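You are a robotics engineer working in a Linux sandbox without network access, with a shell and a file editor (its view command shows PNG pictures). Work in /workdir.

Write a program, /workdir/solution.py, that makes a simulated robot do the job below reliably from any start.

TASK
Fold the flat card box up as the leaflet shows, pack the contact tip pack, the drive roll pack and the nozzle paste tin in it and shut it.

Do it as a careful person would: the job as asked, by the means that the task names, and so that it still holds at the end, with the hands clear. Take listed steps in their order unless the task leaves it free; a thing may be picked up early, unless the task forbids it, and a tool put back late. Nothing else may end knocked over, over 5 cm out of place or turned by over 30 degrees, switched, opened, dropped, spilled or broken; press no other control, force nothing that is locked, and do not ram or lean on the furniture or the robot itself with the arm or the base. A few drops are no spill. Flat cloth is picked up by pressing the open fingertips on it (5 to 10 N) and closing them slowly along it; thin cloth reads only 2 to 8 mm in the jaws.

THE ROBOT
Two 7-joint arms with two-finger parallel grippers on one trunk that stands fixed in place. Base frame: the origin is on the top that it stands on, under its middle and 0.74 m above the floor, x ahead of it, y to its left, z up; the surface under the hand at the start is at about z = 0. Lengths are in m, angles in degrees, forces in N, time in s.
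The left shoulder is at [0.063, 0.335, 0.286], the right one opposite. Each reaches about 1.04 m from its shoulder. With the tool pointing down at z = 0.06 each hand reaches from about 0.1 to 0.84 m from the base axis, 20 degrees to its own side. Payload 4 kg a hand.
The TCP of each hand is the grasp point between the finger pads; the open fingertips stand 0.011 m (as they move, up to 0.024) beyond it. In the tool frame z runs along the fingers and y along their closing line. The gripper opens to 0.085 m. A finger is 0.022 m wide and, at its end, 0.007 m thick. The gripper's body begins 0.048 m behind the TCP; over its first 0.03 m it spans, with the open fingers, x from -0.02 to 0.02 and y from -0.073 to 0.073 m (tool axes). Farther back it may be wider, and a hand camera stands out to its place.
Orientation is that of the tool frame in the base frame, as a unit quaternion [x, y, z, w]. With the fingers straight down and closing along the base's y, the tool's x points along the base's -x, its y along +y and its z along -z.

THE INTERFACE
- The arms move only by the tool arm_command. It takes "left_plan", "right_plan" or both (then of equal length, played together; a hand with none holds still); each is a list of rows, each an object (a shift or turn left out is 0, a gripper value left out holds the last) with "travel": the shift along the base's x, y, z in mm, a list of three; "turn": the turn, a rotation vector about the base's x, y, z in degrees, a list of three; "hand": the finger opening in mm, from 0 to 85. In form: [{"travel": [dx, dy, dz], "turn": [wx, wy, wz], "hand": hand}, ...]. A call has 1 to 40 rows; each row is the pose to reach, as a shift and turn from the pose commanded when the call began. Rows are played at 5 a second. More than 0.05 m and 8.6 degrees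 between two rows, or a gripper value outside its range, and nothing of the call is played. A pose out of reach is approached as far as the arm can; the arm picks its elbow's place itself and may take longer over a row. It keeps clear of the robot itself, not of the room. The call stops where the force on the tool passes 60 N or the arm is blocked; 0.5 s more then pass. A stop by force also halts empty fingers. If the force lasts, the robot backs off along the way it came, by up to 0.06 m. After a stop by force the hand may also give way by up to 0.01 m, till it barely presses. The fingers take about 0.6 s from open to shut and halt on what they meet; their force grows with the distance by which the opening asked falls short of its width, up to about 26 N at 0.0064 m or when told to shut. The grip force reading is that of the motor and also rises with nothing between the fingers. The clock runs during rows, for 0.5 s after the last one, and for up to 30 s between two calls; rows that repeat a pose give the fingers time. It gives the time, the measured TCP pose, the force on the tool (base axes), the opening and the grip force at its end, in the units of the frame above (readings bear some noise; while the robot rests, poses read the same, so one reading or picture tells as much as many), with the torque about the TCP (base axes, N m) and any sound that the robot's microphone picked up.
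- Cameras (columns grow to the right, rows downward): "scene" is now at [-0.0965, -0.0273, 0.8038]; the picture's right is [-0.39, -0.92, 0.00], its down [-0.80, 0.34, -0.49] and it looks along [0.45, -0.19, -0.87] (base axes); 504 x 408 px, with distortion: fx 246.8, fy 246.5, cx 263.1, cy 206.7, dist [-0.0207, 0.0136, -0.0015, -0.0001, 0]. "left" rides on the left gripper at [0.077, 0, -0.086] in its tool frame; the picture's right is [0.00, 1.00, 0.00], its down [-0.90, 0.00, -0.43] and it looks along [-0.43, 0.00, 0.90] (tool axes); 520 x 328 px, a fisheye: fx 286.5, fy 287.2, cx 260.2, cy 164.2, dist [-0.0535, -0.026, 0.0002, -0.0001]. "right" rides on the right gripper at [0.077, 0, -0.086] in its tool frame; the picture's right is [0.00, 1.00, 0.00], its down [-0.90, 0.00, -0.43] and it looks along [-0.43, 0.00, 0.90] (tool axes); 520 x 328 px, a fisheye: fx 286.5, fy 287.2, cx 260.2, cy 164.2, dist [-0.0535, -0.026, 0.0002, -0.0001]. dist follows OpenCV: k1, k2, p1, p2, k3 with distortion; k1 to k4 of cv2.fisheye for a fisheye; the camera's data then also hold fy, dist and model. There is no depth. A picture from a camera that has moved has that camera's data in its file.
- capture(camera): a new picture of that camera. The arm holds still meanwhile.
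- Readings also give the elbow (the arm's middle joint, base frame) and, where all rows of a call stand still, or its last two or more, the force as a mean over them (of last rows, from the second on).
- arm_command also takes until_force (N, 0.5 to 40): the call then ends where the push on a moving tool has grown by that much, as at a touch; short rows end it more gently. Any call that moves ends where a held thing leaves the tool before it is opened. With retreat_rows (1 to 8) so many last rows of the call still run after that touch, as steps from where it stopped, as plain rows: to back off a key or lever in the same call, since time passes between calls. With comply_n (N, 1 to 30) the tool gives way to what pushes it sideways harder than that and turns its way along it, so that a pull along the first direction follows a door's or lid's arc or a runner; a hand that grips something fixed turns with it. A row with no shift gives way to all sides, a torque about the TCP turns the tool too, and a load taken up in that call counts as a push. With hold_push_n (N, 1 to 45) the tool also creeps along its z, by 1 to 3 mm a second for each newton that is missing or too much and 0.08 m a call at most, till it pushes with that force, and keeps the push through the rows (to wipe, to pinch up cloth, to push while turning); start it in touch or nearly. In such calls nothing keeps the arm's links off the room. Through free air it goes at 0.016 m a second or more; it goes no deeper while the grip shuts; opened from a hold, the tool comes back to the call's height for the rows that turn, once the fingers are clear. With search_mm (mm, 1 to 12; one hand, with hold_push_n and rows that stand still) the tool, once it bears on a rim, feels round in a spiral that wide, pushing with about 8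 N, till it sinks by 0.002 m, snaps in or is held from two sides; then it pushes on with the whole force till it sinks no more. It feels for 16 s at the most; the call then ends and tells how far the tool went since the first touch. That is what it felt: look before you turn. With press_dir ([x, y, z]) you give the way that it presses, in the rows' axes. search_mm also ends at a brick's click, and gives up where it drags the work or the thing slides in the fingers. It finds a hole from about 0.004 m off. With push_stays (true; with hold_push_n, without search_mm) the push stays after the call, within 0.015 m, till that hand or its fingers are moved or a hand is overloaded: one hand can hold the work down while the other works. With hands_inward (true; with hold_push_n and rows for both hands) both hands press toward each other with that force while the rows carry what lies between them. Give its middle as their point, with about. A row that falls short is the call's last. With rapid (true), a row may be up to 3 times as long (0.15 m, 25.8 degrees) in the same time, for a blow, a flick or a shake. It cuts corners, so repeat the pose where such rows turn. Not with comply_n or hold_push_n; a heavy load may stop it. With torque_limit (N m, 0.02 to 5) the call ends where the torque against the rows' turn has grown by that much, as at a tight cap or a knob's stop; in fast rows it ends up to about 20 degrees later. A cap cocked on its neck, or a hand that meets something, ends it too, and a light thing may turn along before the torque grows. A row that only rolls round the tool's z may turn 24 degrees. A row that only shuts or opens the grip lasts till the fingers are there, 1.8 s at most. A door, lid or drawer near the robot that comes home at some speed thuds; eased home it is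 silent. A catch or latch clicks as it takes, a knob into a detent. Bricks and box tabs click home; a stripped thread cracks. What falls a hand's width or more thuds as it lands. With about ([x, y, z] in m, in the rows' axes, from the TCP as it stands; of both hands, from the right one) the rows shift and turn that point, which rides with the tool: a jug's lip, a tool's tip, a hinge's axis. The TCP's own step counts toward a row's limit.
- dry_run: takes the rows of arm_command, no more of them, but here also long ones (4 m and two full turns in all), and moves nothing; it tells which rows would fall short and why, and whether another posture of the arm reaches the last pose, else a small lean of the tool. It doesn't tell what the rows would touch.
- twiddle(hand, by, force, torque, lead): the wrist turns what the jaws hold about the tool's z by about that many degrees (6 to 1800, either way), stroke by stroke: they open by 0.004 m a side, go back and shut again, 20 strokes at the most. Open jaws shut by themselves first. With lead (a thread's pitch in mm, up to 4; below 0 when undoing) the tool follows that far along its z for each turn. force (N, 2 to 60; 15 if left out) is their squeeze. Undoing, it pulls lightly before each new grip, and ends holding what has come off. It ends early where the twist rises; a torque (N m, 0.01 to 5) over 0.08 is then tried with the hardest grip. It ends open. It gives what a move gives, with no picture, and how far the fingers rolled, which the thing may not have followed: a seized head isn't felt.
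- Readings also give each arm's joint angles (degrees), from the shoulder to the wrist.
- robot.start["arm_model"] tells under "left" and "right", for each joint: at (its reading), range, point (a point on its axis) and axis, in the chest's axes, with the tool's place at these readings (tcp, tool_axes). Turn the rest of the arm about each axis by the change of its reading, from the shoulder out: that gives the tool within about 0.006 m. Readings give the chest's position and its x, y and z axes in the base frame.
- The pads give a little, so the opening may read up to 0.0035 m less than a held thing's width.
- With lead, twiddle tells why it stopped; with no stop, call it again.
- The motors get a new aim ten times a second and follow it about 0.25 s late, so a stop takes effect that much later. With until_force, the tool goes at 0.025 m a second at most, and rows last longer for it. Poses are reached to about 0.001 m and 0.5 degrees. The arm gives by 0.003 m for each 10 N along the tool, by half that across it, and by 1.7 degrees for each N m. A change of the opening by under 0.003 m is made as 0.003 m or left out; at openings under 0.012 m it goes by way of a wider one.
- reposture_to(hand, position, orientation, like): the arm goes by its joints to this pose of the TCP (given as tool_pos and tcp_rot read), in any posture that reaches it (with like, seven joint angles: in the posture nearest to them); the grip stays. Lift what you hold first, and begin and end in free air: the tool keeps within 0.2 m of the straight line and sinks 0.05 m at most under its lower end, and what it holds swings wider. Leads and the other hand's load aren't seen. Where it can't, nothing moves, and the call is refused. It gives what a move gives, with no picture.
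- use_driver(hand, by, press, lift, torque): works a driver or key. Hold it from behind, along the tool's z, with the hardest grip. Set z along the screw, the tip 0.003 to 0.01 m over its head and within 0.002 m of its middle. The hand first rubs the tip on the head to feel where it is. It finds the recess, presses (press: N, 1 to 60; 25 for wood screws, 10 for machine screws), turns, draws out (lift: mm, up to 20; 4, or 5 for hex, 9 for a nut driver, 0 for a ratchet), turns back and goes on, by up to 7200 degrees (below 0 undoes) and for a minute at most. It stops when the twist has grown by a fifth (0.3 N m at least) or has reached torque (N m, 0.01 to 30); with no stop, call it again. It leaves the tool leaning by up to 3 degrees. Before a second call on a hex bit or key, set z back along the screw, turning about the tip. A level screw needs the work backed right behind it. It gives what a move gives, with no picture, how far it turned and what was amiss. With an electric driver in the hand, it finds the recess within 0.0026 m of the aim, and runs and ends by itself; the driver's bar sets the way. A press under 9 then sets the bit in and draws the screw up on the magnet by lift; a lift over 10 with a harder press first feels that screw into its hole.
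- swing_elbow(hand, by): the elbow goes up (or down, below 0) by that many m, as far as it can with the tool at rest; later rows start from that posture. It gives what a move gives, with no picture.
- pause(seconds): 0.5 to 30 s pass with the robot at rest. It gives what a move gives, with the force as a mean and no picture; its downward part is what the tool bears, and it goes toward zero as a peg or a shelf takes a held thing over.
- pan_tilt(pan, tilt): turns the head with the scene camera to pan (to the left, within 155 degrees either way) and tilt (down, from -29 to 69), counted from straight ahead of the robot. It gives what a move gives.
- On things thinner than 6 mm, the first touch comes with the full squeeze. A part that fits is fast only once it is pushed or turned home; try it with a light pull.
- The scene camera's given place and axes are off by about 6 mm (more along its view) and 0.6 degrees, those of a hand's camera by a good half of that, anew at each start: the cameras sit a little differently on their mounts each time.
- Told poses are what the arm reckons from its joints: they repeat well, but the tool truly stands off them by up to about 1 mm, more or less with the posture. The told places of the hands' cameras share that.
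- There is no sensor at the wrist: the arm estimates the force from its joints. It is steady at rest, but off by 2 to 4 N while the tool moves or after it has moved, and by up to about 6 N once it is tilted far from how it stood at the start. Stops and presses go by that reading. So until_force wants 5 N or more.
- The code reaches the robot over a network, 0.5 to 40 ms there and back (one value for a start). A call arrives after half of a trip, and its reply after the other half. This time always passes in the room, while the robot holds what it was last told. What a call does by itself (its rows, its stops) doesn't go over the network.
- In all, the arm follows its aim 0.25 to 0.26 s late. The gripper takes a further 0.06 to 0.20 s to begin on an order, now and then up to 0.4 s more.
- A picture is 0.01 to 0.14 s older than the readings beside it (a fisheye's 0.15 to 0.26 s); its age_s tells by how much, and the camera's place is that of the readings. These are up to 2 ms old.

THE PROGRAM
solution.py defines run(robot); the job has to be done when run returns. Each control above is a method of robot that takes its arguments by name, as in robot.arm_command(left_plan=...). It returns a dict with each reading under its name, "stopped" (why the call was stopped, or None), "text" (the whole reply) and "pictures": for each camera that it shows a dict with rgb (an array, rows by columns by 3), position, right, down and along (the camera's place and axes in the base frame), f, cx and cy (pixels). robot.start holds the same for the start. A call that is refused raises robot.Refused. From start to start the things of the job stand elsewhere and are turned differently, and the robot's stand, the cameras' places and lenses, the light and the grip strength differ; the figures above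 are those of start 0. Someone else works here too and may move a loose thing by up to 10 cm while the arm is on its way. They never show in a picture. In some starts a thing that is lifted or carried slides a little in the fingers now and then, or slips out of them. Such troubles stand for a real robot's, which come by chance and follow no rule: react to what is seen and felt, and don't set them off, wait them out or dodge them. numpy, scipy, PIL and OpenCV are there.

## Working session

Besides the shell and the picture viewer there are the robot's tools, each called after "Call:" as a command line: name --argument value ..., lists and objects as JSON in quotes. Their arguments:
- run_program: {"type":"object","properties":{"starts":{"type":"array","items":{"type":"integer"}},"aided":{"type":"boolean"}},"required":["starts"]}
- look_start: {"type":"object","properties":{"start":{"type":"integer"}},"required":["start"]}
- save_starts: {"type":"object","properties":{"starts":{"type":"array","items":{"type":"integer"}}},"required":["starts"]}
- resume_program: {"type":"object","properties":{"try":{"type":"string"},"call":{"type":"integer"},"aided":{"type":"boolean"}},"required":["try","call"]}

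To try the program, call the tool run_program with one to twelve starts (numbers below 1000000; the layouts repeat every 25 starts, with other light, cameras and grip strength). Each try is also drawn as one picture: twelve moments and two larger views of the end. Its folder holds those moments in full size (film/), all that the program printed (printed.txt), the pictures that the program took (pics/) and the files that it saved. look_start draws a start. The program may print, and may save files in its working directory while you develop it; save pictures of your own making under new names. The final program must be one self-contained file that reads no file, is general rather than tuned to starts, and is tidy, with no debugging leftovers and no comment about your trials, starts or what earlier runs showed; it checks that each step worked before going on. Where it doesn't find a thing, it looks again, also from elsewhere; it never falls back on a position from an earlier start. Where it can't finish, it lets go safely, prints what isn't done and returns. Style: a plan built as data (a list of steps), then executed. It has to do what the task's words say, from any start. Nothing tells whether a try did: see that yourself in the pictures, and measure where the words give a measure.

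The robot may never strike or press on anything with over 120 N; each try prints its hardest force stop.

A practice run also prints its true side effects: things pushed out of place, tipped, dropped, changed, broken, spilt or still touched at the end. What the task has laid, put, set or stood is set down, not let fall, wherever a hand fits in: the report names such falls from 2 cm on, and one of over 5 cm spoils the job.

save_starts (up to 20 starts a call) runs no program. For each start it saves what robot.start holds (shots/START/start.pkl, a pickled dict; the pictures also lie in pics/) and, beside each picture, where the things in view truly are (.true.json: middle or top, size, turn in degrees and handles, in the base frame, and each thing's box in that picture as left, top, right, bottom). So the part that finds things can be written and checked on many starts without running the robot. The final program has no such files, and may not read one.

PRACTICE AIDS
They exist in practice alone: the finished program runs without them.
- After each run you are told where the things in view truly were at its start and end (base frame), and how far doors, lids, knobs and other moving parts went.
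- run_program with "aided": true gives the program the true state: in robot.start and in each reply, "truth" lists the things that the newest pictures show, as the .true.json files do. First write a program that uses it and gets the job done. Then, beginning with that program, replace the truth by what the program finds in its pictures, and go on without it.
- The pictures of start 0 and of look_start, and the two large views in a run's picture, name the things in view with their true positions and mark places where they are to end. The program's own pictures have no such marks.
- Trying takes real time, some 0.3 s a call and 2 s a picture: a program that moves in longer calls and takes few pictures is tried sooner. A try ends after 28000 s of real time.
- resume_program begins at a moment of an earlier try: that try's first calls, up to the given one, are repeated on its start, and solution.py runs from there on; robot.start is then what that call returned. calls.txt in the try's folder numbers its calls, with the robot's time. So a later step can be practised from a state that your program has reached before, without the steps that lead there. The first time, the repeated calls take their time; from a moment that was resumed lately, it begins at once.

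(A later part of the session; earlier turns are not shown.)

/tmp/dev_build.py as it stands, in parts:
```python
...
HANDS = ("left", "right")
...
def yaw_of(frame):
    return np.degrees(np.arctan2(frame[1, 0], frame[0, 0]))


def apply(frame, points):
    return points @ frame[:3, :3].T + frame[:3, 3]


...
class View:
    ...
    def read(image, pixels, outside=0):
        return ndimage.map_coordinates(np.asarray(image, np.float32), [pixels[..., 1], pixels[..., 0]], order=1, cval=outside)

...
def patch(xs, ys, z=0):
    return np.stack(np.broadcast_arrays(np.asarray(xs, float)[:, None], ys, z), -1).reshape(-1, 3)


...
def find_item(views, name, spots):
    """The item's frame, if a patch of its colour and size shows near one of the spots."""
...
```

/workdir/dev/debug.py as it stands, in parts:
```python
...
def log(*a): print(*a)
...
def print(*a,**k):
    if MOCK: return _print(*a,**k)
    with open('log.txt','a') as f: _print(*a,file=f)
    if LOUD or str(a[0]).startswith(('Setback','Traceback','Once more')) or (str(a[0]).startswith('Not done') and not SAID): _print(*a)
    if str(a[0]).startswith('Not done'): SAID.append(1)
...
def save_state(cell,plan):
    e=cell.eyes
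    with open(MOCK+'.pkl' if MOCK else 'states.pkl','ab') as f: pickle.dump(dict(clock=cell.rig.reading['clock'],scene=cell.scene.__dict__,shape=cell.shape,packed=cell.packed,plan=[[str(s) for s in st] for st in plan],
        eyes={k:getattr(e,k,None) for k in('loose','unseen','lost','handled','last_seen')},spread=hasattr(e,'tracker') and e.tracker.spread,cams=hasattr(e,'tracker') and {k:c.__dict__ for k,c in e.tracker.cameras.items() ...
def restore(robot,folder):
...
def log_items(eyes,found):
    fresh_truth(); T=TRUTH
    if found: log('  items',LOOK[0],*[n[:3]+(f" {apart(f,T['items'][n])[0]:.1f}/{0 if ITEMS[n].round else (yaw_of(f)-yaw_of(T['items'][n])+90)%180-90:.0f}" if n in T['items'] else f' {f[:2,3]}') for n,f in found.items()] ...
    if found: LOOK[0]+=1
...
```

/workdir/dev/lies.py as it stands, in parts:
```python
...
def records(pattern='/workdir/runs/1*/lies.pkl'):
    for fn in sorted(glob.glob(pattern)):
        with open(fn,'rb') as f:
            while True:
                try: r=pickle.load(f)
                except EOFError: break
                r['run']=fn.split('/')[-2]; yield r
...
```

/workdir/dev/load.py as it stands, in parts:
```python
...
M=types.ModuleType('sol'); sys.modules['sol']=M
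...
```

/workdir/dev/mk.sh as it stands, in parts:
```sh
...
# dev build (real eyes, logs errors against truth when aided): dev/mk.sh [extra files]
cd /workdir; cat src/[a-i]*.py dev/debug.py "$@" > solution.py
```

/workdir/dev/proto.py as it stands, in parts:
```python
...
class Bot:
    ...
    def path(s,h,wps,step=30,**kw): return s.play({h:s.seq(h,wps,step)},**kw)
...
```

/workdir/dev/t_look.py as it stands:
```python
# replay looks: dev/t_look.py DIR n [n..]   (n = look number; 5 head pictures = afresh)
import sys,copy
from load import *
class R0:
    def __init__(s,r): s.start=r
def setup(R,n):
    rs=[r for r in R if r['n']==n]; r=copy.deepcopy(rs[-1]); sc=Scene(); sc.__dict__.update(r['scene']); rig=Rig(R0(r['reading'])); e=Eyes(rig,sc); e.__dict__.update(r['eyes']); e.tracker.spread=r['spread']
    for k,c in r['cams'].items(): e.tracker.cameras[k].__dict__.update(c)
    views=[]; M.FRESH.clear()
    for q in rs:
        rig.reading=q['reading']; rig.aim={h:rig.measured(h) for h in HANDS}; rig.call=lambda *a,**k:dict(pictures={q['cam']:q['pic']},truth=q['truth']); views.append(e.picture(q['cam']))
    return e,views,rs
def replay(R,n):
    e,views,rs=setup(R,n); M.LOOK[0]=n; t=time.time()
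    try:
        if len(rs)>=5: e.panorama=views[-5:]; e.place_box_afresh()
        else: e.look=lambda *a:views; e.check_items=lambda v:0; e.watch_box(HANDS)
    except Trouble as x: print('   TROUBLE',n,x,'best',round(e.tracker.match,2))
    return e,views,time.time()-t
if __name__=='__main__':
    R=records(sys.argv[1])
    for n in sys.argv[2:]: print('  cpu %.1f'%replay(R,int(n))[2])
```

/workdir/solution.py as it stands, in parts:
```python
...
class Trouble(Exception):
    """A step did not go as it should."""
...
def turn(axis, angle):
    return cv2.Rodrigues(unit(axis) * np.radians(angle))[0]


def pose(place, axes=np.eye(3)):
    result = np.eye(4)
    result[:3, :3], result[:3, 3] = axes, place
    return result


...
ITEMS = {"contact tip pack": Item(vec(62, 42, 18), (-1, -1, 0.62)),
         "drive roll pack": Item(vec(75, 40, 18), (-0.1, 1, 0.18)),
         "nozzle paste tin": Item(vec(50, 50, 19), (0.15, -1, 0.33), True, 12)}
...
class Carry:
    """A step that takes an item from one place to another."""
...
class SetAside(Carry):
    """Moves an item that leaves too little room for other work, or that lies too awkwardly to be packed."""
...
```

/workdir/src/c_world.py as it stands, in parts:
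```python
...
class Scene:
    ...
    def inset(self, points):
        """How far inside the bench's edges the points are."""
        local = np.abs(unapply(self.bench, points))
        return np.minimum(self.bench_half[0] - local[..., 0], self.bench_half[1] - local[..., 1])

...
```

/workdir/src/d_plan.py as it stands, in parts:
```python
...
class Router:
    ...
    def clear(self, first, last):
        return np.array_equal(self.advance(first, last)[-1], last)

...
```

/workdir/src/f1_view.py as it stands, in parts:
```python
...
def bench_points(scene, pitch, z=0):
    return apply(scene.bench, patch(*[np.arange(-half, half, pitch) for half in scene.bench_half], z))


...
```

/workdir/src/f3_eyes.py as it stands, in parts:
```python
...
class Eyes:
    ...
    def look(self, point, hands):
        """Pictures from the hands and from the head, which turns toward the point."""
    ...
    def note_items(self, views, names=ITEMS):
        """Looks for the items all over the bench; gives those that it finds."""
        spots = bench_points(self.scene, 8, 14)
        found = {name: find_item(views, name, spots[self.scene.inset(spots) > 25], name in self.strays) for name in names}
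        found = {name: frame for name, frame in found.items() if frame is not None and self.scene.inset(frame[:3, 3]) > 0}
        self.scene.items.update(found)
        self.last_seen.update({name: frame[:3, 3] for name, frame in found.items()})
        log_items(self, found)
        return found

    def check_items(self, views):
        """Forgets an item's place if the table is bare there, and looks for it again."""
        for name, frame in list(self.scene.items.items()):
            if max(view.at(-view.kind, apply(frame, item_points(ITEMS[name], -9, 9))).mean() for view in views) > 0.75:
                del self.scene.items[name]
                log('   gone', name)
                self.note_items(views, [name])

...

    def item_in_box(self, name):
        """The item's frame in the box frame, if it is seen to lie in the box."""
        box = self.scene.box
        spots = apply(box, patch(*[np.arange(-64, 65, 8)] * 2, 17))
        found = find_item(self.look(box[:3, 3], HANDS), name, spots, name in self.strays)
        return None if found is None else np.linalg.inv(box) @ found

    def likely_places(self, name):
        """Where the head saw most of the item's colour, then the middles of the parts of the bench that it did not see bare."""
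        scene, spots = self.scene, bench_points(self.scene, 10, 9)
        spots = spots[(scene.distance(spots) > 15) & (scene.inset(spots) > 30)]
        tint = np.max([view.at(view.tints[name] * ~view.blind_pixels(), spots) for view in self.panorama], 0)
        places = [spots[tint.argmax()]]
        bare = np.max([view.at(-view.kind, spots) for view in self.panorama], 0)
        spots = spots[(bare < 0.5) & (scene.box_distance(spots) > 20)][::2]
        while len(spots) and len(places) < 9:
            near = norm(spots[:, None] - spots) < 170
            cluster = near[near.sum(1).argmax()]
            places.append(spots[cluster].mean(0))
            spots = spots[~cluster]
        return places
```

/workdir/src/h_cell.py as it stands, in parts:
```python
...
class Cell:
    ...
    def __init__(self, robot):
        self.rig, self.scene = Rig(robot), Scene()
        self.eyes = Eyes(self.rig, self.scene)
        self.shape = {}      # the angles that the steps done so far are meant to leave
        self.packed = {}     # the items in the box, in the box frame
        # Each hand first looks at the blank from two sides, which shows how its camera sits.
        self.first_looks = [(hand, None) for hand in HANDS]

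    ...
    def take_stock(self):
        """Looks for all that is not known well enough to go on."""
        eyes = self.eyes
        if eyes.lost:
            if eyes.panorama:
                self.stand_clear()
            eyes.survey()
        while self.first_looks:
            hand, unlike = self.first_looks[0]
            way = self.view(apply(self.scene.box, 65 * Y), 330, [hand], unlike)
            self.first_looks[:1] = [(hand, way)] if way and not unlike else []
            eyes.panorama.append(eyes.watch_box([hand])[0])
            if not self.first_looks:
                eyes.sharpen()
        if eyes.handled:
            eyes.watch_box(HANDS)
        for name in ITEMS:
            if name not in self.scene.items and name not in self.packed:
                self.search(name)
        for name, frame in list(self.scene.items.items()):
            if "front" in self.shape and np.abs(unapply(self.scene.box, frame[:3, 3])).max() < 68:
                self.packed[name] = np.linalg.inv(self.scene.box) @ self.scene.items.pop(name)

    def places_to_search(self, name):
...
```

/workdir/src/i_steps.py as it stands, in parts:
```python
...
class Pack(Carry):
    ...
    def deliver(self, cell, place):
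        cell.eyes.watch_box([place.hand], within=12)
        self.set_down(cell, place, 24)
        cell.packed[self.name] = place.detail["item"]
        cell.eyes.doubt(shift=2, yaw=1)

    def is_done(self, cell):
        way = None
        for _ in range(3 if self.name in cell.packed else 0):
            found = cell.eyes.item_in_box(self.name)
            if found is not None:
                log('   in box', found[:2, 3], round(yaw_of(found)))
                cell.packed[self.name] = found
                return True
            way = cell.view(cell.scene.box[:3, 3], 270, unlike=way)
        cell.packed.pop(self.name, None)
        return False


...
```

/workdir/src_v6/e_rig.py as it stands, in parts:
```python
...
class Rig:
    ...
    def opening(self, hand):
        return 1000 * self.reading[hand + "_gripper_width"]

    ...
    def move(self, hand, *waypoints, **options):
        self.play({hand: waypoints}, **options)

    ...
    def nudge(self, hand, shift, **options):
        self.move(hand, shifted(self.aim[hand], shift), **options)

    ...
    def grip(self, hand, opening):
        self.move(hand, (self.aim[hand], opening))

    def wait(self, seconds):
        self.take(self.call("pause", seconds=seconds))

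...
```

```bash
cd /workdir; export OMP_NUM_THREADS=1 OPENBLAS_NUM_THREADS=1; python3 - <<'E'
def sub(p,a,b):
    s=open(p).read(); assert s.count(a)==1,(p,a,s.count(a)); open(p,'w').write(s.replace(a,b))
sub('src/h_cell.py','''        self.shape = {}      # the angles that the steps done so far are meant to leave
        self.packed = {}     # the items in the box, in the box frame
''','''        self.shape = {}       # the angles that the steps done so far are meant to leave
        self.packed = set()   # the items in the box
''')
sub('src/h_cell.py','''                self.packed[name] = np.linalg.inv(self.scene.box) @ self.scene.items.pop(name)
''','''                del self.scene.items[name]
                self.packed.add(name)
''')
sub('src/i_steps.py','''        cell.packed[self.name] = place.detail["item"]
''','''        cell.packed.add(self.name)
''')
sub('src/i_steps.py','''            found = cell.eyes.item_in_box(self.name)
            if found is not None:
                log('   in box', found[:2, 3], round(yaw_of(found)))
                cell.packed[self.name] = found
                return True
''','''            if cell.eyes.is_in_box(self.name):
                return True
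''')
sub('src/i_steps.py','cell.packed.pop(self.name, None)','cell.packed.discard(self.name)')
s=open('src/f3_eyes.py').read(); a=s.index('    def item_in_box'); b=s.index('    def likely_places')
open('src/f3_eyes.py','w').write(s[:a]+'''    def is_in_box(self, name):
        spots = apply(self.scene.box, patch(*[np.arange(-64, 65, 8)] * 2, 17))
        return find_item(self.look(self.scene.box[:3, 3], HANDS), name, spots, name in self.strays) is not None

'''+s[b:])
sub('dev/debug.py',"'handled','last_seen')","'handled','last_seen','strays')")
sub('dev/debug.py',"""else f' {f[:2,3]}') for n,f""","""else f' {f[:2,3]}')+' EDGE'*int(abs(f[2,2])<.5) for n,f""")
E
grep -n "item_in_box" -r dev/*.py src | head; cat dev/mk1.sh; cat src/[a-i]*.py dev/debug.py > /tmp/dev_build.py; export SOL=/tmp/dev_build.py; timeout 570 dev/allmock.sh "0 3 6 9 12 15 18 21" slip=0.05 item=0.01 2>&1 | cut -c1-250 | tail -40
```

```text
#!/bin/bash
# mock one start with faults, short report: dev/mk1.sh START [faults]
cd /workdir; export OMP_NUM_THREADS=1 OPENBLAS_NUM_THREADS=1; f=/tmp/mock/$1.txt; timeout 500 python3 dev/mock.py "$@" > $f 2>&1
echo "$*: done $(grep -c ^Done $f) slides $(grep -c ^slide $f) drag $(grep -c DRAG $f) reach $(grep -c REACH $f) inspect $(grep -c inspect $f) faults $(grep -c FAULT $f) bad $(grep -c BAD $f) setbacks $(grep -c Setback $f) | $(grep -m1 'Not done' $f | cut -c10-) | $(grep -m1 Traceback $f) $(tail -1 $f | cut -c1-90)"
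3 slip=0.05 item=0.01: done 16 slides 6 drag 0 reach 0 inspect 2 faults 3 bad 0 setbacks 1 |  |  mock ok 634 calls 779 s; cpu 46 inside 3
0 slip=0.05 item=0.01: done 19 slides 14 drag 1 reach 0 inspect 1 faults 4 bad 0 setbacks 3 |  |  mock ok 824 calls 965 s; cpu 55 inside 3
6 slip=0.05 item=0.01: done 16 slides 4 drag 0 reach 0 inspect 1 faults 2 bad 0 setbacks 2 |  |  mock ok 605 calls 749 s; cpu 56 inside 3
9 slip=0.05 item=0.01: done 17 slides 8 drag 1 reach 0 inspect 3 faults 4 bad 0 setbacks 0 |  |  mock ok 704 calls 872 s; cpu 54 inside 3
12 slip=0.05 item=0.01: done 16 slides 6 drag 0 reach 0 inspect 1 faults 4 bad 0 setbacks 1 |  |  mock ok 646 calls 745 s; cpu 46 inside 3
15 slip=0.05 item=0.01: done 16 slides 5 drag 0 reach 0 inspect 0 faults 1 bad 0 setbacks 0 |  |  mock ok 597 calls 712 s; cpu 45 inside 3
21 slip=0.05 item=0.01: done 16 slides 6 drag 1 reach 0 inspect 0 faults 5 bad 0 setbacks 1 |  |  mock ok 661 calls 838 s; cpu 50 inside 3
18 slip=0.05 item=0.01: done 19 slides 11 drag 0 reach 0 inspect 0 faults 10 bad 0 setbacks 6 |  |  mock ok 902 calls 1102 s; cpu 68 inside 3
```

```bash
cd /workdir; cat src/e_rig.py | sed -n 1,110p; cat > dev/x_drop.py <<'E'


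DROPPED={}
_pick_up=Carry.pick_up
def pick_up(self,cell,pick):
    _pick_up(self,cell,pick); rig=cell.rig
    log('  holding',self.name,pick.detail['grasp'],round(rig.opening(pick.hand),1))
    if DROPPED.get(self.name,0)<DROPS and DROP_IN(self):
        DROPPED[self.name]=DROPPED.get(self.name,0)+1; rng=np.random.default_rng(int(rig.reading['clock']*10))
        rig.nudge(pick.hand,rng.uniform(60,110)*Z); T=rig.aim[pick.hand]
        for _ in range(8):
            R=turn(turn(Z,rng.uniform(0,360))@X,rng.uniform(30,60)); G=pose(T[:3,3],R@T[:3,:3])
            if G[2,0]>-.3 and G[2,2]<-.45:
                with suppress(Trouble): rig.move(pick.hand,G); break
        rig.grip(pick.hand,85); rig.wait(2)
        raise Trouble('DEV DROP '+self.name)
Carry.pick_up=pick_up
E
cat > dev/x_drop1.py <<'E'
DROPS=2; DROP_IN=lambda s:True
def make_plan(): return [[SetAside(n)] for n in list(ITEMS)[::-1]]
MOST_ATTEMPTS=14
E
dev/mk.sh dev/x_drop.py dev/x_drop1.py; python3 -c "import ast;ast.parse(open('solution.py').read())"
```

```text
# ---------------------------------------------------------------- driving the robot

MOST_GIVE = 28     # an arm that lags its aim by much more counts as blocked


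class Rig:
    """The robot in this program's units, with the poses last commanded."""

    def __init__(self, robot):
        self.robot, self.reading = robot, robot.start
        self.aim = {hand: self.measured(hand) for hand in HANDS}
        self.clicks = 0

    def measured(self, hand):
        axes = Rotation.from_quat(self.reading[hand + "_tcp_rot"]).as_matrix()
        return pose(1000 * np.array(self.reading[hand + "_tool_pos"]) + TCP_TO_TIP * axes[:, 2], axes)

    def force(self, hand):
        return np.array(self.reading[hand + "_contact_force"])

    def opening(self, hand):
        return 1000 * self.reading[hand + "_gripper_width"]

    def is_holding(self, hand):
        return self.opening(hand) > 12 and self.reading[hand + "_finger_force"] > 8

    def posture(self, hand):
        return nearest_posture(hand, self.aim[hand], np.array(self.reading[hand + "_joint angles"]))

    def body(self, hand):
        return body_balls(hand, self.posture(hand), self.opening(hand))

    def call(self, control, **arguments):
        try:
            return getattr(self.robot, control)(**arguments)
        except self.robot.Refused as refusal:
            self.aim = {hand: self.measured(hand) for hand in HANDS}
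            raise Trouble(f"the robot refused: {refusal}") from None

    def take(self, reply, hands=(), may_stop=False):
        self.reading = reply
        self.clicks += " ".join(re.findall("heard:(.*)", reply["text"])).count("click")
        log_reply(self, reply)
        if reply["stopped"] or "out of reach" in reply["text"]:
            self.aim.update({hand: self.measured(hand) for hand in (HANDS if reply["stopped"] else hands)})
            if not reply["stopped"]:
                raise OutOfReach("a pose was out of reach")
            if not may_stop:
                raise Trouble(f"the arm {reply['stopped']}")

    def rows(self, hand, waypoints, step):
        """Poses and openings, one for each row; a waypoint is a pose or a pose with an opening."""
        rows, last = [], self.aim[hand]
        for waypoint in waypoints:
            target, opening = waypoint if isinstance(waypoint, tuple) else (waypoint, None)
            distance, angle = apart(last, target)
            count = max(1, int(np.ceil(max(distance / step, angle / 8) - 1e-6)))
            rows += [(between(last, target, (k + 1) / count), opening) for k in range(count)]
            last = target
        return rows

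    def play(self, plans, step=30, carrying=False, **options):
        """Moves the hands together, each through its waypoints."""
        rows = {hand: self.rows(hand, waypoints, step) for hand, waypoints in plans.items()}
        first, count = 0, max(map(len, rows.values()))
        while first < count:
            arguments = {}
            for hand, all_rows in rows.items():
                begin, plan = self.aim[hand], []
                for k in range(first, min(first + 40, count)):
                    target, opening = all_rows[min(k, len(all_rows) - 1)]
                    spin = Rotation.from_matrix(target[:3, :3] @ begin[:3, :3].T).as_rotvec()
                    plan.append({"travel": ((target - begin) @ vec(0, 0, -TCP_TO_TIP, 1))[:3].tolist(),
                                 "turn": np.degrees(spin).tolist()})
                    if opening is not None:
                        plan[-1]["hand"] = float(opening)
                arguments[hand + "_plan"], self.aim[hand] = plan, target
            reply = self.call("arm_command", **arguments, **options)
            let_go, idle = re.search(r"row (\d+).*held thing left", reply["stopped"] or ""), {
                hand: [self.aim[hand]] for hand in HANDS if hand not in plans}
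            self.take(reply, plans, "until_force" in options or (let_go and not carrying))
            if let_go:
                if idle:
                    self.play(idle, 8)
                remaining = {hand: all_rows[min(first + int(let_go[1]) - 1, len(all_rows) - 1):] for hand, all_rows in rows.items()}
                return self.play(remaining, step + 1, **options)
            if reply["stopped"]:
                return
            first += 40

    def move(self, hand, *waypoints, **options):
        self.play({hand: waypoints}, **options)

    def push(self, hand, *waypoints, limit=20):
        """Moves the hand slowly against card, which should give way before the force grows by the limit."""
        self.move(hand, *waypoints, step=8, until_force=limit)
        if self.reading["stopped"]:
            raise Trouble("the card did not give way")

    def nudge(self, hand, shift, **options):
        self.move(hand, shifted(self.aim[hand], shift), **options)

    def can_shift(self, hand, shift):
        rows = [{"travel": (share * shift).tolist()} for share in (0.2, 0.5, 1)]
        return "fall short" not in self.call("dry_run", **{hand + "_plan": rows})["text"]

    def grip(self, hand, opening):
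        self.move(hand, (self.aim[hand], opening))

    def wait(self, seconds):
```

Call:
run_program --starts '[110,134,212,5003]' --aided true

```text
start 110: the program ran to its end; ended at 422 s after 259 calls; force stops 0; side effects: none; picture: runs/106_start110/film.png
truly, at the start (base frame, m): flat card box middle [0.27, -0.39, 0.002], turned 70.0 degrees; contact tip pack middle [0.36, -0.639, 0.009], turned 122.0 degrees; flat card box inside top [0.269, -0.389, 0.003], turned 70.0 degrees; drive roll pack middle [0.469, -0.545, 0.009], turned -60.0 degrees; nozzle paste tin middle [0.459, -0.68, 0.01], turned -27.0 degrees; leaflet middle [0.546, -0.211, 0.133], turned -66.0 degrees; flat card box inner wall middle [0.423, -0.445, 0.002], turned to -0.0 degrees (shut 90.0, open 0.0); flat card box wall top middle [0.395, -0.435, 0.002], turned to -0.0 degrees (shut 90.0, open 0.0); flat card box front wall middle [0.367, -0.425, 0.002], turned to -0.0 degrees (shut 90.0, open 0.0); flat card box left front ear middle [0.328, -0.531, 0.002], turned to -0.0 degrees (shut 90.0, open 0.0); flat card box right front ear middle [0.405, -0.318, 0.002], turned to -0.0 degrees (shut 90.0, open 0.0); flat card box left side middle [0.232, -0.496, 0.002], turned to -0.0 degrees (shut 90.0, open 0.0); flat card box right side middle [0.309, -0.283, 0.002], turned to -0.0 degrees (shut 90.0, open 0.0); flat card box back wall middle [0.173, -0.355, 0.002], turned to -0.0 degrees (shut 90.0, open 0.0); flat card box left back ear middle [0.135, -0.461, 0.002], turned to 0.0 degrees (shut 90.0, open 0.0); flat card box right back ear middle [0.212, -0.249, 0.002], turned to 0.0 degrees (shut 90.0, open 0.0)
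truly, at the end (base frame, m): flat card box middle [0.27, -0.39, 0.002], turned 70.0 degrees; contact tip pack middle [0.753, -0.531, 0.009], turned -32.0 degrees; flat card box inside top [0.269, -0.389, 0.003], turned 70.0 degrees; drive roll pack middle [0.665, -0.698, 0.009], turned 94.0 degrees; nozzle paste tin middle [0.297, 0.114, 0.01], turned -19.0 degrees; flat card box left back ear middle [0.135, -0.461, 0.002], turned to 0.0 degrees (shut 90.0, open 0.0); flat card box left lid wing middle [0.043, -0.416, 0.002], turned to 0.0 degrees (shut 90.0, open 0.0); flat card box left side middle [0.232, -0.496, 0.002], turned to -0.0 degrees (shut 90.0, open 0.0)
truly, parts that move: flat card box inner wall turns from 90 (shut) to 0 (open) degrees: -0 at the start, -0 to -0 on the way, -0 at the end; flat card box wall top turns from 90 (shut) to 0 (open) degrees: -0 at the start, -0 to -0 on the way, -0 at the end; flat card box front wall turns from 90 (shut) to 0 (open) degrees: -0 at the start, -0 to -0 on the way, -0 at the end; flat card box left front ear turns from 90 (shut) to 0 (open) degrees: -0 at the start, -0 to -0 on the way, -0 at the end; flat card box right front ear turns from 90 (shut) to 0 (open) degrees: -0 at the start, -0 to -0 on the way, -0 at the end; flat card box left side turns from 90 (shut) to 0 (open) degrees: -0 at the start, -0 to -0 on the way, -0 at the end; flat card box right side turns from 90 (shut) to 0 (open) degrees: -0 at the start, -0 to -0 on the way, -0 at the end; flat card box back wall turns from 90 (shut) to 0 (open) degrees: -0 at the start, -0 to -0 on the way, -0 at the end
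Setback: DEV DROP nozzle paste tin
Once more: set the nozzle paste tin aside
Setback: DEV DROP nozzle paste tin
Once more: set the nozzle paste tin aside
Setback: DEV DROP drive roll pack
Once more: set the drive roll pack aside
Setback: the fingers did not close on the drive roll pack
Once more: set the drive roll pack aside
Setback: DEV DROP drive roll pack
Once more: set the drive roll pack aside
Setback: the contact tip pack is not where it was
Once more: set the contact tip pack aside
Setback: DEV DROP contact tip pack
Once more: set the contact tip pack aside
Setback: DEV DROP contact tip pack
Once more: set the contact tip pack aside

start 134: the program ran to its end; ended at 1726 s after 1056 calls; force stops 0; side effects: none; picture: runs/106_start134/film.png
truly, at the start (base frame, m): flat card box middle [0.184, -0.057, 0.002], turned -174.0 degrees; contact tip pack middle [0.215, 0.224, 0.009], turned -176.0 degrees; flat card box inside top [0.184, -0.059, 0.003], turned -174.0 degrees; drive roll pack middle [0.036, 0.155, 0.009], turned 165.0 degrees; nozzle paste tin middle [0.269, 0.147, 0.01], turned -27.0 degrees; flat card box left side middle [0.297, -0.045, 0.002], turned to -0.0 degrees (shut 90.0, open 0.0); flat card box left back ear middle [0.308, -0.147, 0.002], turned to 0.0 degrees (shut 90.0, open 0.0); flat card box left front ear middle [0.285, 0.057, 0.002], turned to -0.0 degrees (shut 90.0, open 0.0); flat card box left lid wing middle [0.308, -0.249, 0.002], turned to 0.0 degrees (shut 90.0, open 0.0); flat card box back wall middle [0.195, -0.16, 0.002], turned to -0.0 degrees (shut 90.0, open 0.0); flat card box front wall middle [0.173, 0.045, 0.002], turned to -0.0 degrees (shut 90.0, open 0.0); flat card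 box wall top middle [0.17, 0.075, 0.002], turned to -0.0 degrees (shut 90.0, open 0.0); flat card box lid middle [0.206, -0.257, 0.002], turned to 0.0 degrees (shut 90.0, open 0.0); flat card box inner wall middle [0.167, 0.104, 0.002], turned to -0.0 degrees (shut 90.0, open 0.0)
truly, at the end (base frame, m): flat card box middle [0.184, -0.057, 0.002], turned -174.0 degrees; contact tip pack middle [0.215, 0.224, 0.009], turned -176.0 degrees; flat card box inside top [0.184, -0.059, 0.003], turned -174.0 degrees; drive roll pack middle [0.036, 0.155, 0.009], turned 165.0 degrees; nozzle paste tin middle [0.288, 0.055, 0.013], turned 6.0 degrees; flat card box left back ear middle [0.308, -0.147, 0.002], turned to 0.0 degrees (shut 90.0, open 0.0); flat card box left side middle [0.297, -0.045, 0.002], turned to 0.0 degrees (shut 90.0, open 0.0); flat card box back wall middle [0.195, -0.16, 0.002], turned to -0.0 degrees (shut 90.0, open 0.0); flat card box left lid wing middle [0.308, -0.249, 0.002], turned to -0.0 degrees (shut 90.0, open 0.0); flat card box lid middle [0.206, -0.257, 0.002], turned to 0.0 degrees (shut 90.0, open 0.0); flat card box left front ear middle [0.285, 0.057, 0.002], turned to -0.0 degrees (shut 90.0, open 0.0); flat card box front wall middle [0.173, 0.045, 0.002], turned to 0.0 degrees (shut 90.0, open 0.0); flat card box right back ear middle [0.083, -0.172, 0.002], turned to 0.0 degrees (shut 90.0, open 0.0); flat card box wall top middle [0.17, 0.075, 0.002], turned to -0.0 degrees (shut 90.0, open 0.0); flat card box right side middle [0.072, -0.07, 0.002], turned to 0.0 degrees (shut 90.0, open 0.0); flat card box lid flap middle [0.216, -0.35, 0.002], turned to 0.0 degrees (shut 90.0, open 0.0)
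truly, parts that move: flat card box left side turns from 90 (shut) to 0 (open) degrees: -0 at the start, -0 to -0 on the way, 0 at the end; flat card box left back ear turns from 90 (shut) to 0 (open) degrees: 0 at the start, 0 to 0 on the way, 0 at the end; flat card box left front ear turns from 90 (shut) to 0 (open) degrees: -0 at the start, -0 to -0 on the way, -0 at the end; flat card box left lid wing turns from 90 (shut) to 0 (open) degrees: 0 at the start, 0 to 0 on the way, -0 at the end; flat card box back wall turns from 90 (shut) to 0 (open) degrees: -0 at the start, -0 to -0 on the way, -0 at the end; flat card box front wall turns from 90 (shut) to 0 (open) degrees: -0 at the start, -0 to -0 on the way, 0 at the end; flat card box wall top turns from 90 (shut) to 0 (open) degrees: -0 at the start, -0 to -0 on the way, -0 at the end; flat card box lid turns from 90 (shut) to 0 (open) degrees: 0 at the start, 0 to 0 on the way, 0 at the end
Setback: DEV DROP nozzle paste tin
Once more: set the nozzle paste tin aside
Setback: DEV DROP nozzle paste tin
Setback: the nozzle paste tin is nowhere to be seen
Setback: the nozzle paste tin is nowhere to be seen
Setback: the nozzle paste tin is nowhere to be seen
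Setback: the nozzle paste tin is nowhere to be seen
Setback: the nozzle paste tin is nowhere to be seen
Setback: the nozzle paste tin is nowhere to be seen
Setback: the nozzle paste tin is nowhere to be seen
Setback: the nozzle paste tin is nowhere to be seen
Setback: the nozzle paste tin is nowhere to be seen
Setback: the nozzle paste tin is nowhere to be seen
Setback: the nozzle paste tin is nowhere to be seen
Setback: the nozzle paste tin is nowhere to be seen
Setback: the nozzle paste tin is nowhere to be seen
Not done: set the nozzle paste tin aside

start 212: the program ran to its end; ended at 407 s after 254 calls; force stops 0; side effects: none; picture: runs/106_start212/film.png
truly, at the start (base frame, m): flat card box middle [0.281, -0.35, 0.002], turned 39.0 degrees; contact tip pack middle [0.43, -0.714, 0.009], turned -146.0 degrees; flat card box inside top [0.28, -0.348, 0.003], turned 39.0 degrees; drive roll pack middle [0.393, -0.583, 0.009], turned -179.0 degrees; nozzle paste tin middle [0.612, -0.625, 0.01], turned -98.0 degrees; leaflet middle [0.491, -0.062, 0.133], turned -47.0 degrees; flat card box inner wall middle [0.384, -0.476, 0.002], turned to -0.0 degrees (shut 90.0, open 0.0); flat card box wall top middle [0.365, -0.453, 0.002], turned to -0.0 degrees (shut 90.0, open 0.0); flat card box left front ear middle [0.258, -0.5, 0.002], turned to -0.0 degrees (shut 90.0, open 0.0); flat card box front wall middle [0.346, -0.43, 0.002], turned to -0.0 degrees (shut 90.0, open 0.0); flat card box right back ear middle [0.305, -0.199, 0.002], turned to 0.0 degrees (shut 90.0, open 0.0); flat card box right side middle [0.369, -0.278, 0.002], turned to -0.0 degrees (shut 90.0, open 0.0); flat card box right front ear middle [0.434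, -0.358, 0.002], turned to -0.0 degrees (shut 90.0, open 0.0); flat card box right lid wing middle [0.232, -0.126, 0.002], turned to 0.0 degrees (shut 90.0, open 0.0); flat card box left side middle [0.193, -0.421, 0.002], turned to -0.0 degrees (shut 90.0, open 0.0)
truly, at the end (base frame, m): flat card box middle [0.281, -0.35, 0.002], turned 39.0 degrees; contact tip pack middle [0.168, 0.164, 0.009], turned -136.0 degrees; flat card box inside top [0.28, -0.348, 0.003], turned 39.0 degrees; drive roll pack middle [0.606, -0.763, 0.009], turned -19.0 degrees; nozzle paste tin middle [0.736, -0.719, 0.01], turned -69.0 degrees; flat card box right lid wing middle [0.232, -0.126, 0.002], turned to 0.0 degrees (shut 90.0, open 0.0); flat card box right back ear middle [0.305, -0.199, 0.002], turned to 0.0 degrees (shut 90.0, open 0.0); flat card box lid middle [0.155, -0.193, 0.002], turned to 0.0 degrees (shut 90.0, open 0.0); flat card box back wall middle [0.216, -0.269, 0.002], turned to -0.0 degrees (shut 90.0, open 0.0); leaflet middle [0.491, -0.062, 0.133], turned -47.0 degrees; flat card box lid flap middle [0.096, -0.12, 0.002], turned to 0.0 degrees (shut 90.0, open 0.0); flat card box right side middle [0.369, -0.278, 0.002], turned to -0.0 degrees (shut 90.0, open 0.0); flat card box left lid wing middle [0.073, -0.255, 0.002], turned to 0.0 degrees (shut 90.0, open 0.0); flat card box left back ear middle [0.129, -0.341, 0.002], turned to 0.0 degrees (shut 90.0, open 0.0); flat card box left side middle [0.193, -0.421, 0.002], turned to -0.0 degrees (shut 90.0, open 0.0); flat card box right front ear middle [0.434, -0.358, 0.002], turned to -0.0 degrees (shut 90.0, open 0.0)
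truly, parts that move: flat card box inner wall turns from 90 (shut) to 0 (open) degrees: -0 at the start, -0 to -0 on the way, -0 at the end; flat card box wall top turns from 90 (shut) to 0 (open) degrees: -0 at the start, -0 to -0 on the way, -0 at the end; flat card box left front ear turns from 90 (shut) to 0 (open) degrees: -0 at the start, -0 to -0 on the way, -0 at the end; flat card box front wall turns from 90 (shut) to 0 (open) degrees: -0 at the start, -0 to -0 on the way, -0 at the end; flat card box right back ear turns from 90 (shut) to 0 (open) degrees: 0 at the start, 0 to 0 on the way, 0 at the end; flat card box right side turns from 90 (shut) to 0 (open) degrees: -0 at the start, -0 to -0 on the way, -0 at the end; flat card box right front ear turns from 90 (shut) to 0 (open) degrees: -0 at the start, -0 to -0 on the way, -0 at the end; flat card box right lid wing turns from 90 (shut) to 0 (open) degrees: 0 at the start, 0 to 0 on the way, 0 at the end
Setback: the fingers did not close on the nozzle paste tin
Once more: set the nozzle paste tin aside
Setback: DEV DROP nozzle paste tin
Once more: set the nozzle paste tin aside
Setback: DEV DROP nozzle paste tin
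Once more: set the nozzle paste tin aside
Setback: DEV DROP drive roll pack
Once more: set the drive roll pack aside
Setback: DEV DROP drive roll pack
Once more: set the drive roll pack aside
Setback: DEV DROP contact tip pack
Once more: set the contact tip pack aside
Setback: DEV DROP contact tip pack
Once more: set the contact tip pack aside

start 5003: the program ran to its end; ended at 318 s after 209 calls; force stops 0; side effects: none; picture: runs/106_start5003/film.png
truly, at the start (base frame, m): flat card box middle [0.212, -0.255, 0.002], turned 54.0 degrees; contact tip pack middle [0.249, -0.542, 0.009], turned 168.0 degrees; flat card box inside top [0.211, -0.254, 0.003], turned 54.0 degrees; drive roll pack middle [0.441, -0.374, 0.009], turned 118.0 degrees; nozzle paste tin middle [0.384, -0.522, 0.01], turned 131.0 degrees; leaflet middle [0.496, -0.1, 0.133], turned -51.0 degrees; flat card box inner wall middle [0.344, -0.35, 0.002], turned to -0.0 degrees (shut 90.0, open 0.0); flat card box wall top middle [0.32, -0.333, 0.002], turned to -0.0 degrees (shut 90.0, open 0.0); flat card box right side middle [0.278, -0.163, 0.002], turned to -0.0 degrees (shut 90.0, open 0.0); flat card box left front ear middle [0.229, -0.406, 0.002], turned to -0.0 degrees (shut 90.0, open 0.0); flat card box right front ear middle [0.361, -0.223, 0.002], turned to -0.0 degrees (shut 90.0, open 0.0); flat card box front wall middle [0.296, -0.315, 0.002], turned to -0.0 degrees (shut 90.0, open 0.0); flat card box right back ear middle [0.195, -0.103, 0.002], turned to 0.0 degrees (shut 90.0, open 0.0); flat card box right lid wing middle [0.106, -0.052, 0.002], turned to 0.0 degrees (shut 90.0, open 0.0); flat card box left side middle [0.146, -0.347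, 0.002], turned to -0.0 degrees (shut 90.0, open 0.0); flat card box back wall middle [0.128, -0.194, 0.002], turned to -0.0 degrees (shut 90.0, open 0.0)
truly, at the end (base frame, m): flat card box middle [0.212, -0.255, 0.002], turned 54.0 degrees; contact tip pack middle [0.519, -0.701, 0.009], turned 178.0 degrees; flat card box inside top [0.211, -0.254, 0.003], turned 54.0 degrees; drive roll pack middle [0.689, -0.445, 0.009], turned 122.0 degrees; nozzle paste tin middle [0.603, -0.611, 0.01], turned 128.0 degrees; leaflet middle [0.496, -0.1, 0.133], turned -51.0 degrees; flat card box right side middle [0.278, -0.163, 0.002], turned to -0.0 degrees (shut 90.0, open 0.0); flat card box right back ear middle [0.195, -0.103, 0.002], turned to 0.0 degrees (shut 90.0, open 0.0)
truly, parts that move: flat card box inner wall turns from 90 (shut) to 0 (open) degrees: -0 at the start, -0 to -0 on the way, -0 at the end; flat card box wall top turns from 90 (shut) to 0 (open) degrees: -0 at the start, -0 to -0 on the way, -0 at the end; flat card box right side turns from 90 (shut) to 0 (open) degrees: -0 at the start, -0 to -0 on the way, -0 at the end; flat card box left front ear turns from 90 (shut) to 0 (open) degrees: -0 at the start, -0 to -0 on the way, -0 at the end; flat card box right front ear turns from 90 (shut) to 0 (open) degrees: -0 at the start, -0 to -0 on the way, -0 at the end; flat card box front wall turns from 90 (shut) to 0 (open) degrees: -0 at the start, -0 to -0 on the way, -0 at the end; flat card box right back ear turns from 90 (shut) to 0 (open) degrees: 0 at the start, 0 to 0 on the way, 0 at the end; flat card box right lid wing turns from 90 (shut) to 0 (open) degrees: 0 at the start, 0 to 0 on the way, 0 at the end
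Setback: DEV DROP nozzle paste tin
Once more: set the nozzle paste tin aside
Setback: DEV DROP nozzle paste tin
Once more: set the nozzle paste tin aside
Setback: DEV DROP drive roll pack
Once more: set the drive roll pack aside
Setback: DEV DROP drive roll pack
Once more: set the drive roll pack aside
Setback: DEV DROP contact tip pack
Once more: set the contact tip pack aside
Setback: DEV DROP contact tip pack
Once more: set the contact tip pack aside
```

```bash
cd /workdir; for s in 212 110; do grep -v "^  look\|stride" runs/106_start$s/log.txt | cut -c1-140 | head -42; echo; done; grep -v "^  look\|stride" runs/106_start134/log.txt | cut -c1-140| head -20; ls runs/106_start134/pics/*.png | sed 's#.*/##' | sort -n | sed -n 20,50p | tr '\n' ' '
```

```text
  items 0 dri 12.2/0 noz 5.4/0
  items 6 dri 1.2/0 noz 5.8/0
  items 7 con 1.3/0
choice set the nozzle paste tin aside 0.72 right [ 612.  -621.     6.8] [ 0.3 -0.2 -0.9]
  items 8 noz 1.4/0
Setback: the fingers did not close on the nozzle paste tin
  items 9 noz 1.8/0
choice set the nozzle paste tin aside 0.7 right [ 543.5 -630.1    6.8] [-0.2  0.3 -0.9]
Once more: set the nozzle paste tin aside
  items 10 noz 0.8/0
  holding nozzle paste tin (1, 20) 49.7
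Setback: DEV DROP nozzle paste tin
  items 11 noz 2.3/0
  items 12 noz 1.3/0
choice set the nozzle paste tin aside 0.6 right [ 631.5 -748.1    6.8] [ 0.3 -0.2 -0.9]
Once more: set the nozzle paste tin aside
  items 13 noz 1.3/0
  holding nozzle paste tin (1, -20) 47.6
   ! 149.4 right hand out of reach, approached as far as the arm can: row 6 (row 6: joint 4 at its end (1 is at the shoulder); short by 0.00
   ! 152.0 right hand out of reach, approached as far as the arm can: row 4 (row 4: joint 4 at its end (1 is at the shoulder); short by 0.00
Setback: DEV DROP nozzle paste tin
  items 14 noz 1.9/0
choice set the nozzle paste tin aside 0.62 right [ 620.7 -742.6    6.8] [ 0.2 -0.3 -0.9]
Once more: set the nozzle paste tin aside
  items 15 noz 1.0/0
  holding nozzle paste tin (1, 20) 47.9
   placed 47.9 [2.1 3.2 2. ] [0.4 0.1 0.4]
Done: set the nozzle paste tin aside
   at 203.6 cpu 11
choice set the drive roll pack aside 0.63 right [ 392.5 -581.9    3. ] [ 0.  0. -1.]
  items 16 dri 1.4/0
  holding drive roll pack (1, 0) 39.9
Setback: DEV DROP drive roll pack
  items 17 dri 1.2/-1
choice set the drive roll pack aside 0.63 right [ 388.9 -566.5    6.8] [-0.3  0.1 -0.9]
Once more: set the drive roll pack aside
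  items 18 dri 0.8/0
  holding drive roll pack (1, 20) 39.9
Setback: DEV DROP drive roll pack
  items 19 dri 1.8/1
choice set the drive roll pack aside 0.63 right [ 405.1 -571.9    6.8] [-0.3  0.1 -0.9]
Once more: set the drive roll pack aside

  items 0 dri 10.1/9
  items 6 con 27.6/12 dri 2.3/-1
  items 7 noz 4.5/0
  items 8 noz 0.9/0
choice set the nozzle paste tin aside 0.67 right [ 457.4 -679.1    6.8] [-0.3  0.2 -0.9]
  items 9 noz 0.5/0
  holding nozzle paste tin (1, 20) 49.5
Setback: DEV DROP nozzle paste tin
  items 10 noz 0.7/0
choice set the nozzle paste tin aside 0.68 right [ 490.1 -674.7    6.8] [-0.3  0.  -0.9]
Once more: set the nozzle paste tin aside
  items 11 noz 0.9/0
  holding nozzle paste tin (1, -20) 49.9
Setback: DEV DROP nozzle paste tin
  items 12 noz 0.8/0
choice set the nozzle paste tin aside 0.61 right [ 511.7 -672.3    3. ] [ 0.  0. -1.]
Once more: set the nozzle paste tin aside
  items 13 noz 0.2/0
  holding nozzle paste tin (1, 0) 49.5
   placed 49.5 [-2.1  0.2  0.5] [0.2 0.1 0.1]
Done: set the nozzle paste tin aside
   at 203.0 cpu 12
choice set the drive roll pack aside 0.65 right [ 465.9 -544.2    6.8] [-0.2  0.3 -0.9]
  items 14 dri 1.3/0
  holding drive roll pack (1, 20) 40.2
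Setback: DEV DROP drive roll pack
  items 15 dri 0.7/-0
choice set the drive roll pack aside 0.64 right [ 468.4 -548.2    6.8] [-0.   0.3 -0.9]
Once more: set the drive roll pack aside
  items 16 dri 1.4/-0
Setback: the fingers did not close on the drive roll pack
  items 17 dri 1.1/-0
  items 18 dri 0.9/-1
choice set the drive roll pack aside 0.6 right [ 460.8 -636.3    3. ] [ 0.  0. -1.]
Once more: set the drive roll pack aside
  items 19 dri 1.3/-0
  holding drive roll pack (1, 0) 40.2
Setback: DEV DROP drive roll pack
  items 20 dri 0.9/-0
choice set the drive roll pack aside 0.57 right [ 470.6 -656.5    6.8] [-0.   0.3 -0.9]
Once more: set the drive roll pack aside
  items 21 dri 0.6/1

  items 0 con 7.0/-2 dri 10.2/-2 noz 8.1/0
  items 6 con 1.6/-2 dri 1.1/-1 noz 2.9/0
choice set the nozzle paste tin aside 0.59 right [267.  144.9   3. ] [ 0.  0. -1.]
  items 7 noz 1.0/0
  holding nozzle paste tin (1, 0) 49.7
Setback: DEV DROP nozzle paste tin
  items 8 noz 1.6/0
choice set the nozzle paste tin aside 0.45 left [272.2 149.7   6.8] [-0.3  0.2 -0.9]
Once more: set the nozzle paste tin aside
  items 9 noz 1.9/0
  holding nozzle paste tin (1, 20) 49.7
   ! 117.7 left hand out of reach, approached as far as the arm can: row 7 (row 7: joint 4 at its end (1 is at the shoulder); short by 0.004
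Setback: DEV DROP nozzle paste tin
Setback: the nozzle paste tin is nowhere to be seen
   by rows right
  items 10 noz 43.3/0 EDGE
Setback: the nozzle paste tin is nowhere to be seen
  items 11 noz 36.5/0
Setback: the nozzle paste tin is nowhere to be seen
Setback: the nozzle paste tin is nowhere to be seen
071_scene.png 078_left.png 079_scene.png 094_left.png 095_scene.png 101_scene.png 104_scene.png 107_scene.png 110_scene.png 113_scene.png 119_left.png 120_scene.png 127_right.png 128_scene.png 135_left.png 136_scene.png 143_right.png 144_scene.png 150_right.png 151_scene.png 156_right.png 157_scene.png 168_right.png 169_scene.png 183_right.png 184_scene.png 188_scene.png 191_scene.png 194_scene.png 197_scene.png 200_scene.png 
```

```bash
cd /workdir; python3 - <<'E'
import cv2,numpy as np
d='runs/106_start134/pics/'
ims=[cv2.resize(cv2.imread(d+n+'.png'),(520,328)) for n in('078_left','094_left','107_scene','119_left','127_right','135_left')]
cv2.imwrite('pics/a.png',np.vstack([np.hstack(ims[:3]),np.hstack(ims[3:])]))
E
```

```text
(no output)
```

View /workdir/pics/a.png

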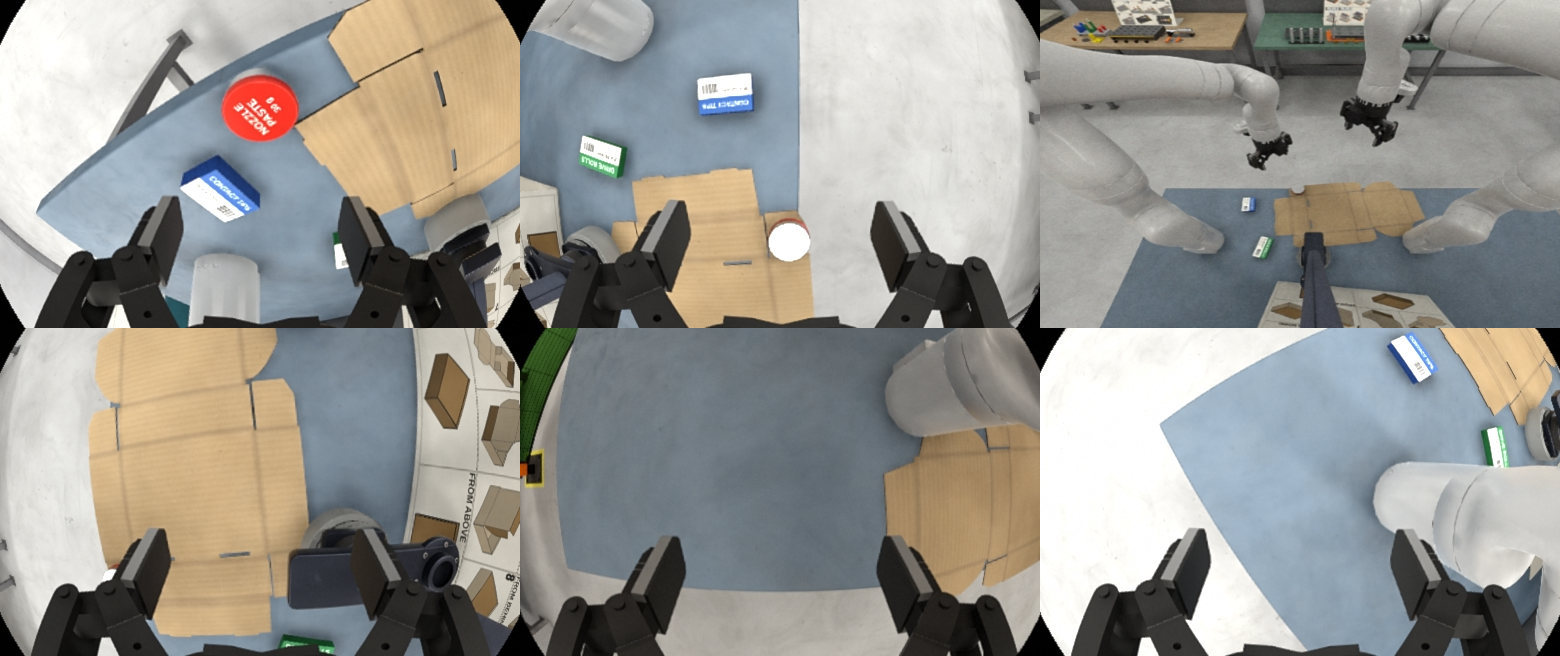

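```bash
cd /workdir; export OMP_NUM_THREADS=1 OPENBLAS_NUM_THREADS=1; python3 - <<'E'
def sub(p,a,b):
    s=open(p).read(); assert s.count(a)==1,(p,a,s.count(a)); open(p,'w').write(s.replace(a,b))
sub('src/f3_eyes.py','''        spots = bench_points(self.scene, 8, 14)
        found = {name: find_item(views, name, spots[self.scene.inset(spots) > 25], name in self.strays) for name in names}
''','''        spots = bench_points(self.scene, 8, 14)
        inner = spots[self.scene.inset(spots) > 25]
        found = {name: find_item(views, name, spots if name in self.strays else inner, name in self.strays) for name in names}
''')
E
cat > /tmp/t.py <<'E'
import sys; sys.path.insert(0,'/workdir/dev')
from t_look import *
L=[]
M.log_fit_item=lambda *a: L.append(round(float(a[0]),2))
R=records('/workdir/runs/106_start134')
rs=[r for r in R if r['n']==10]; print(len(rs),[r['cam'][0] for r in rs][:12])
for sel in (rs[:2],rs[2:7]):
    e,views,_=setup(sel,10); e.strays={'nozzle paste tin'}; L.clear(); print(e.note_items(views,['nozzle paste tin']),L)
E
python3 /tmp/t.py; cat > dev/x_drop2.py <<'E'
DROPS=1; DROP_IN=lambda s:True
E
dev/mk.sh dev/x_drop.py dev/x_drop2.py
```

```text
44 ['l', 's', 's', 's', 's', 's', 's', 'l', 's', 'r', 's', 'l']
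  items 0 noz 4.5/0
{'nozzle paste tin': array([[  1.,   0.,   0., 286.],
       [  0.,   1.,   0.,  51.],
       [  0.,   0.,   1.,   0.],
       [  0.,   0.,   0.,   1.]])} [0.56]
{} [0.46, 0.49, 0.48, 0.5, 0.32]
```

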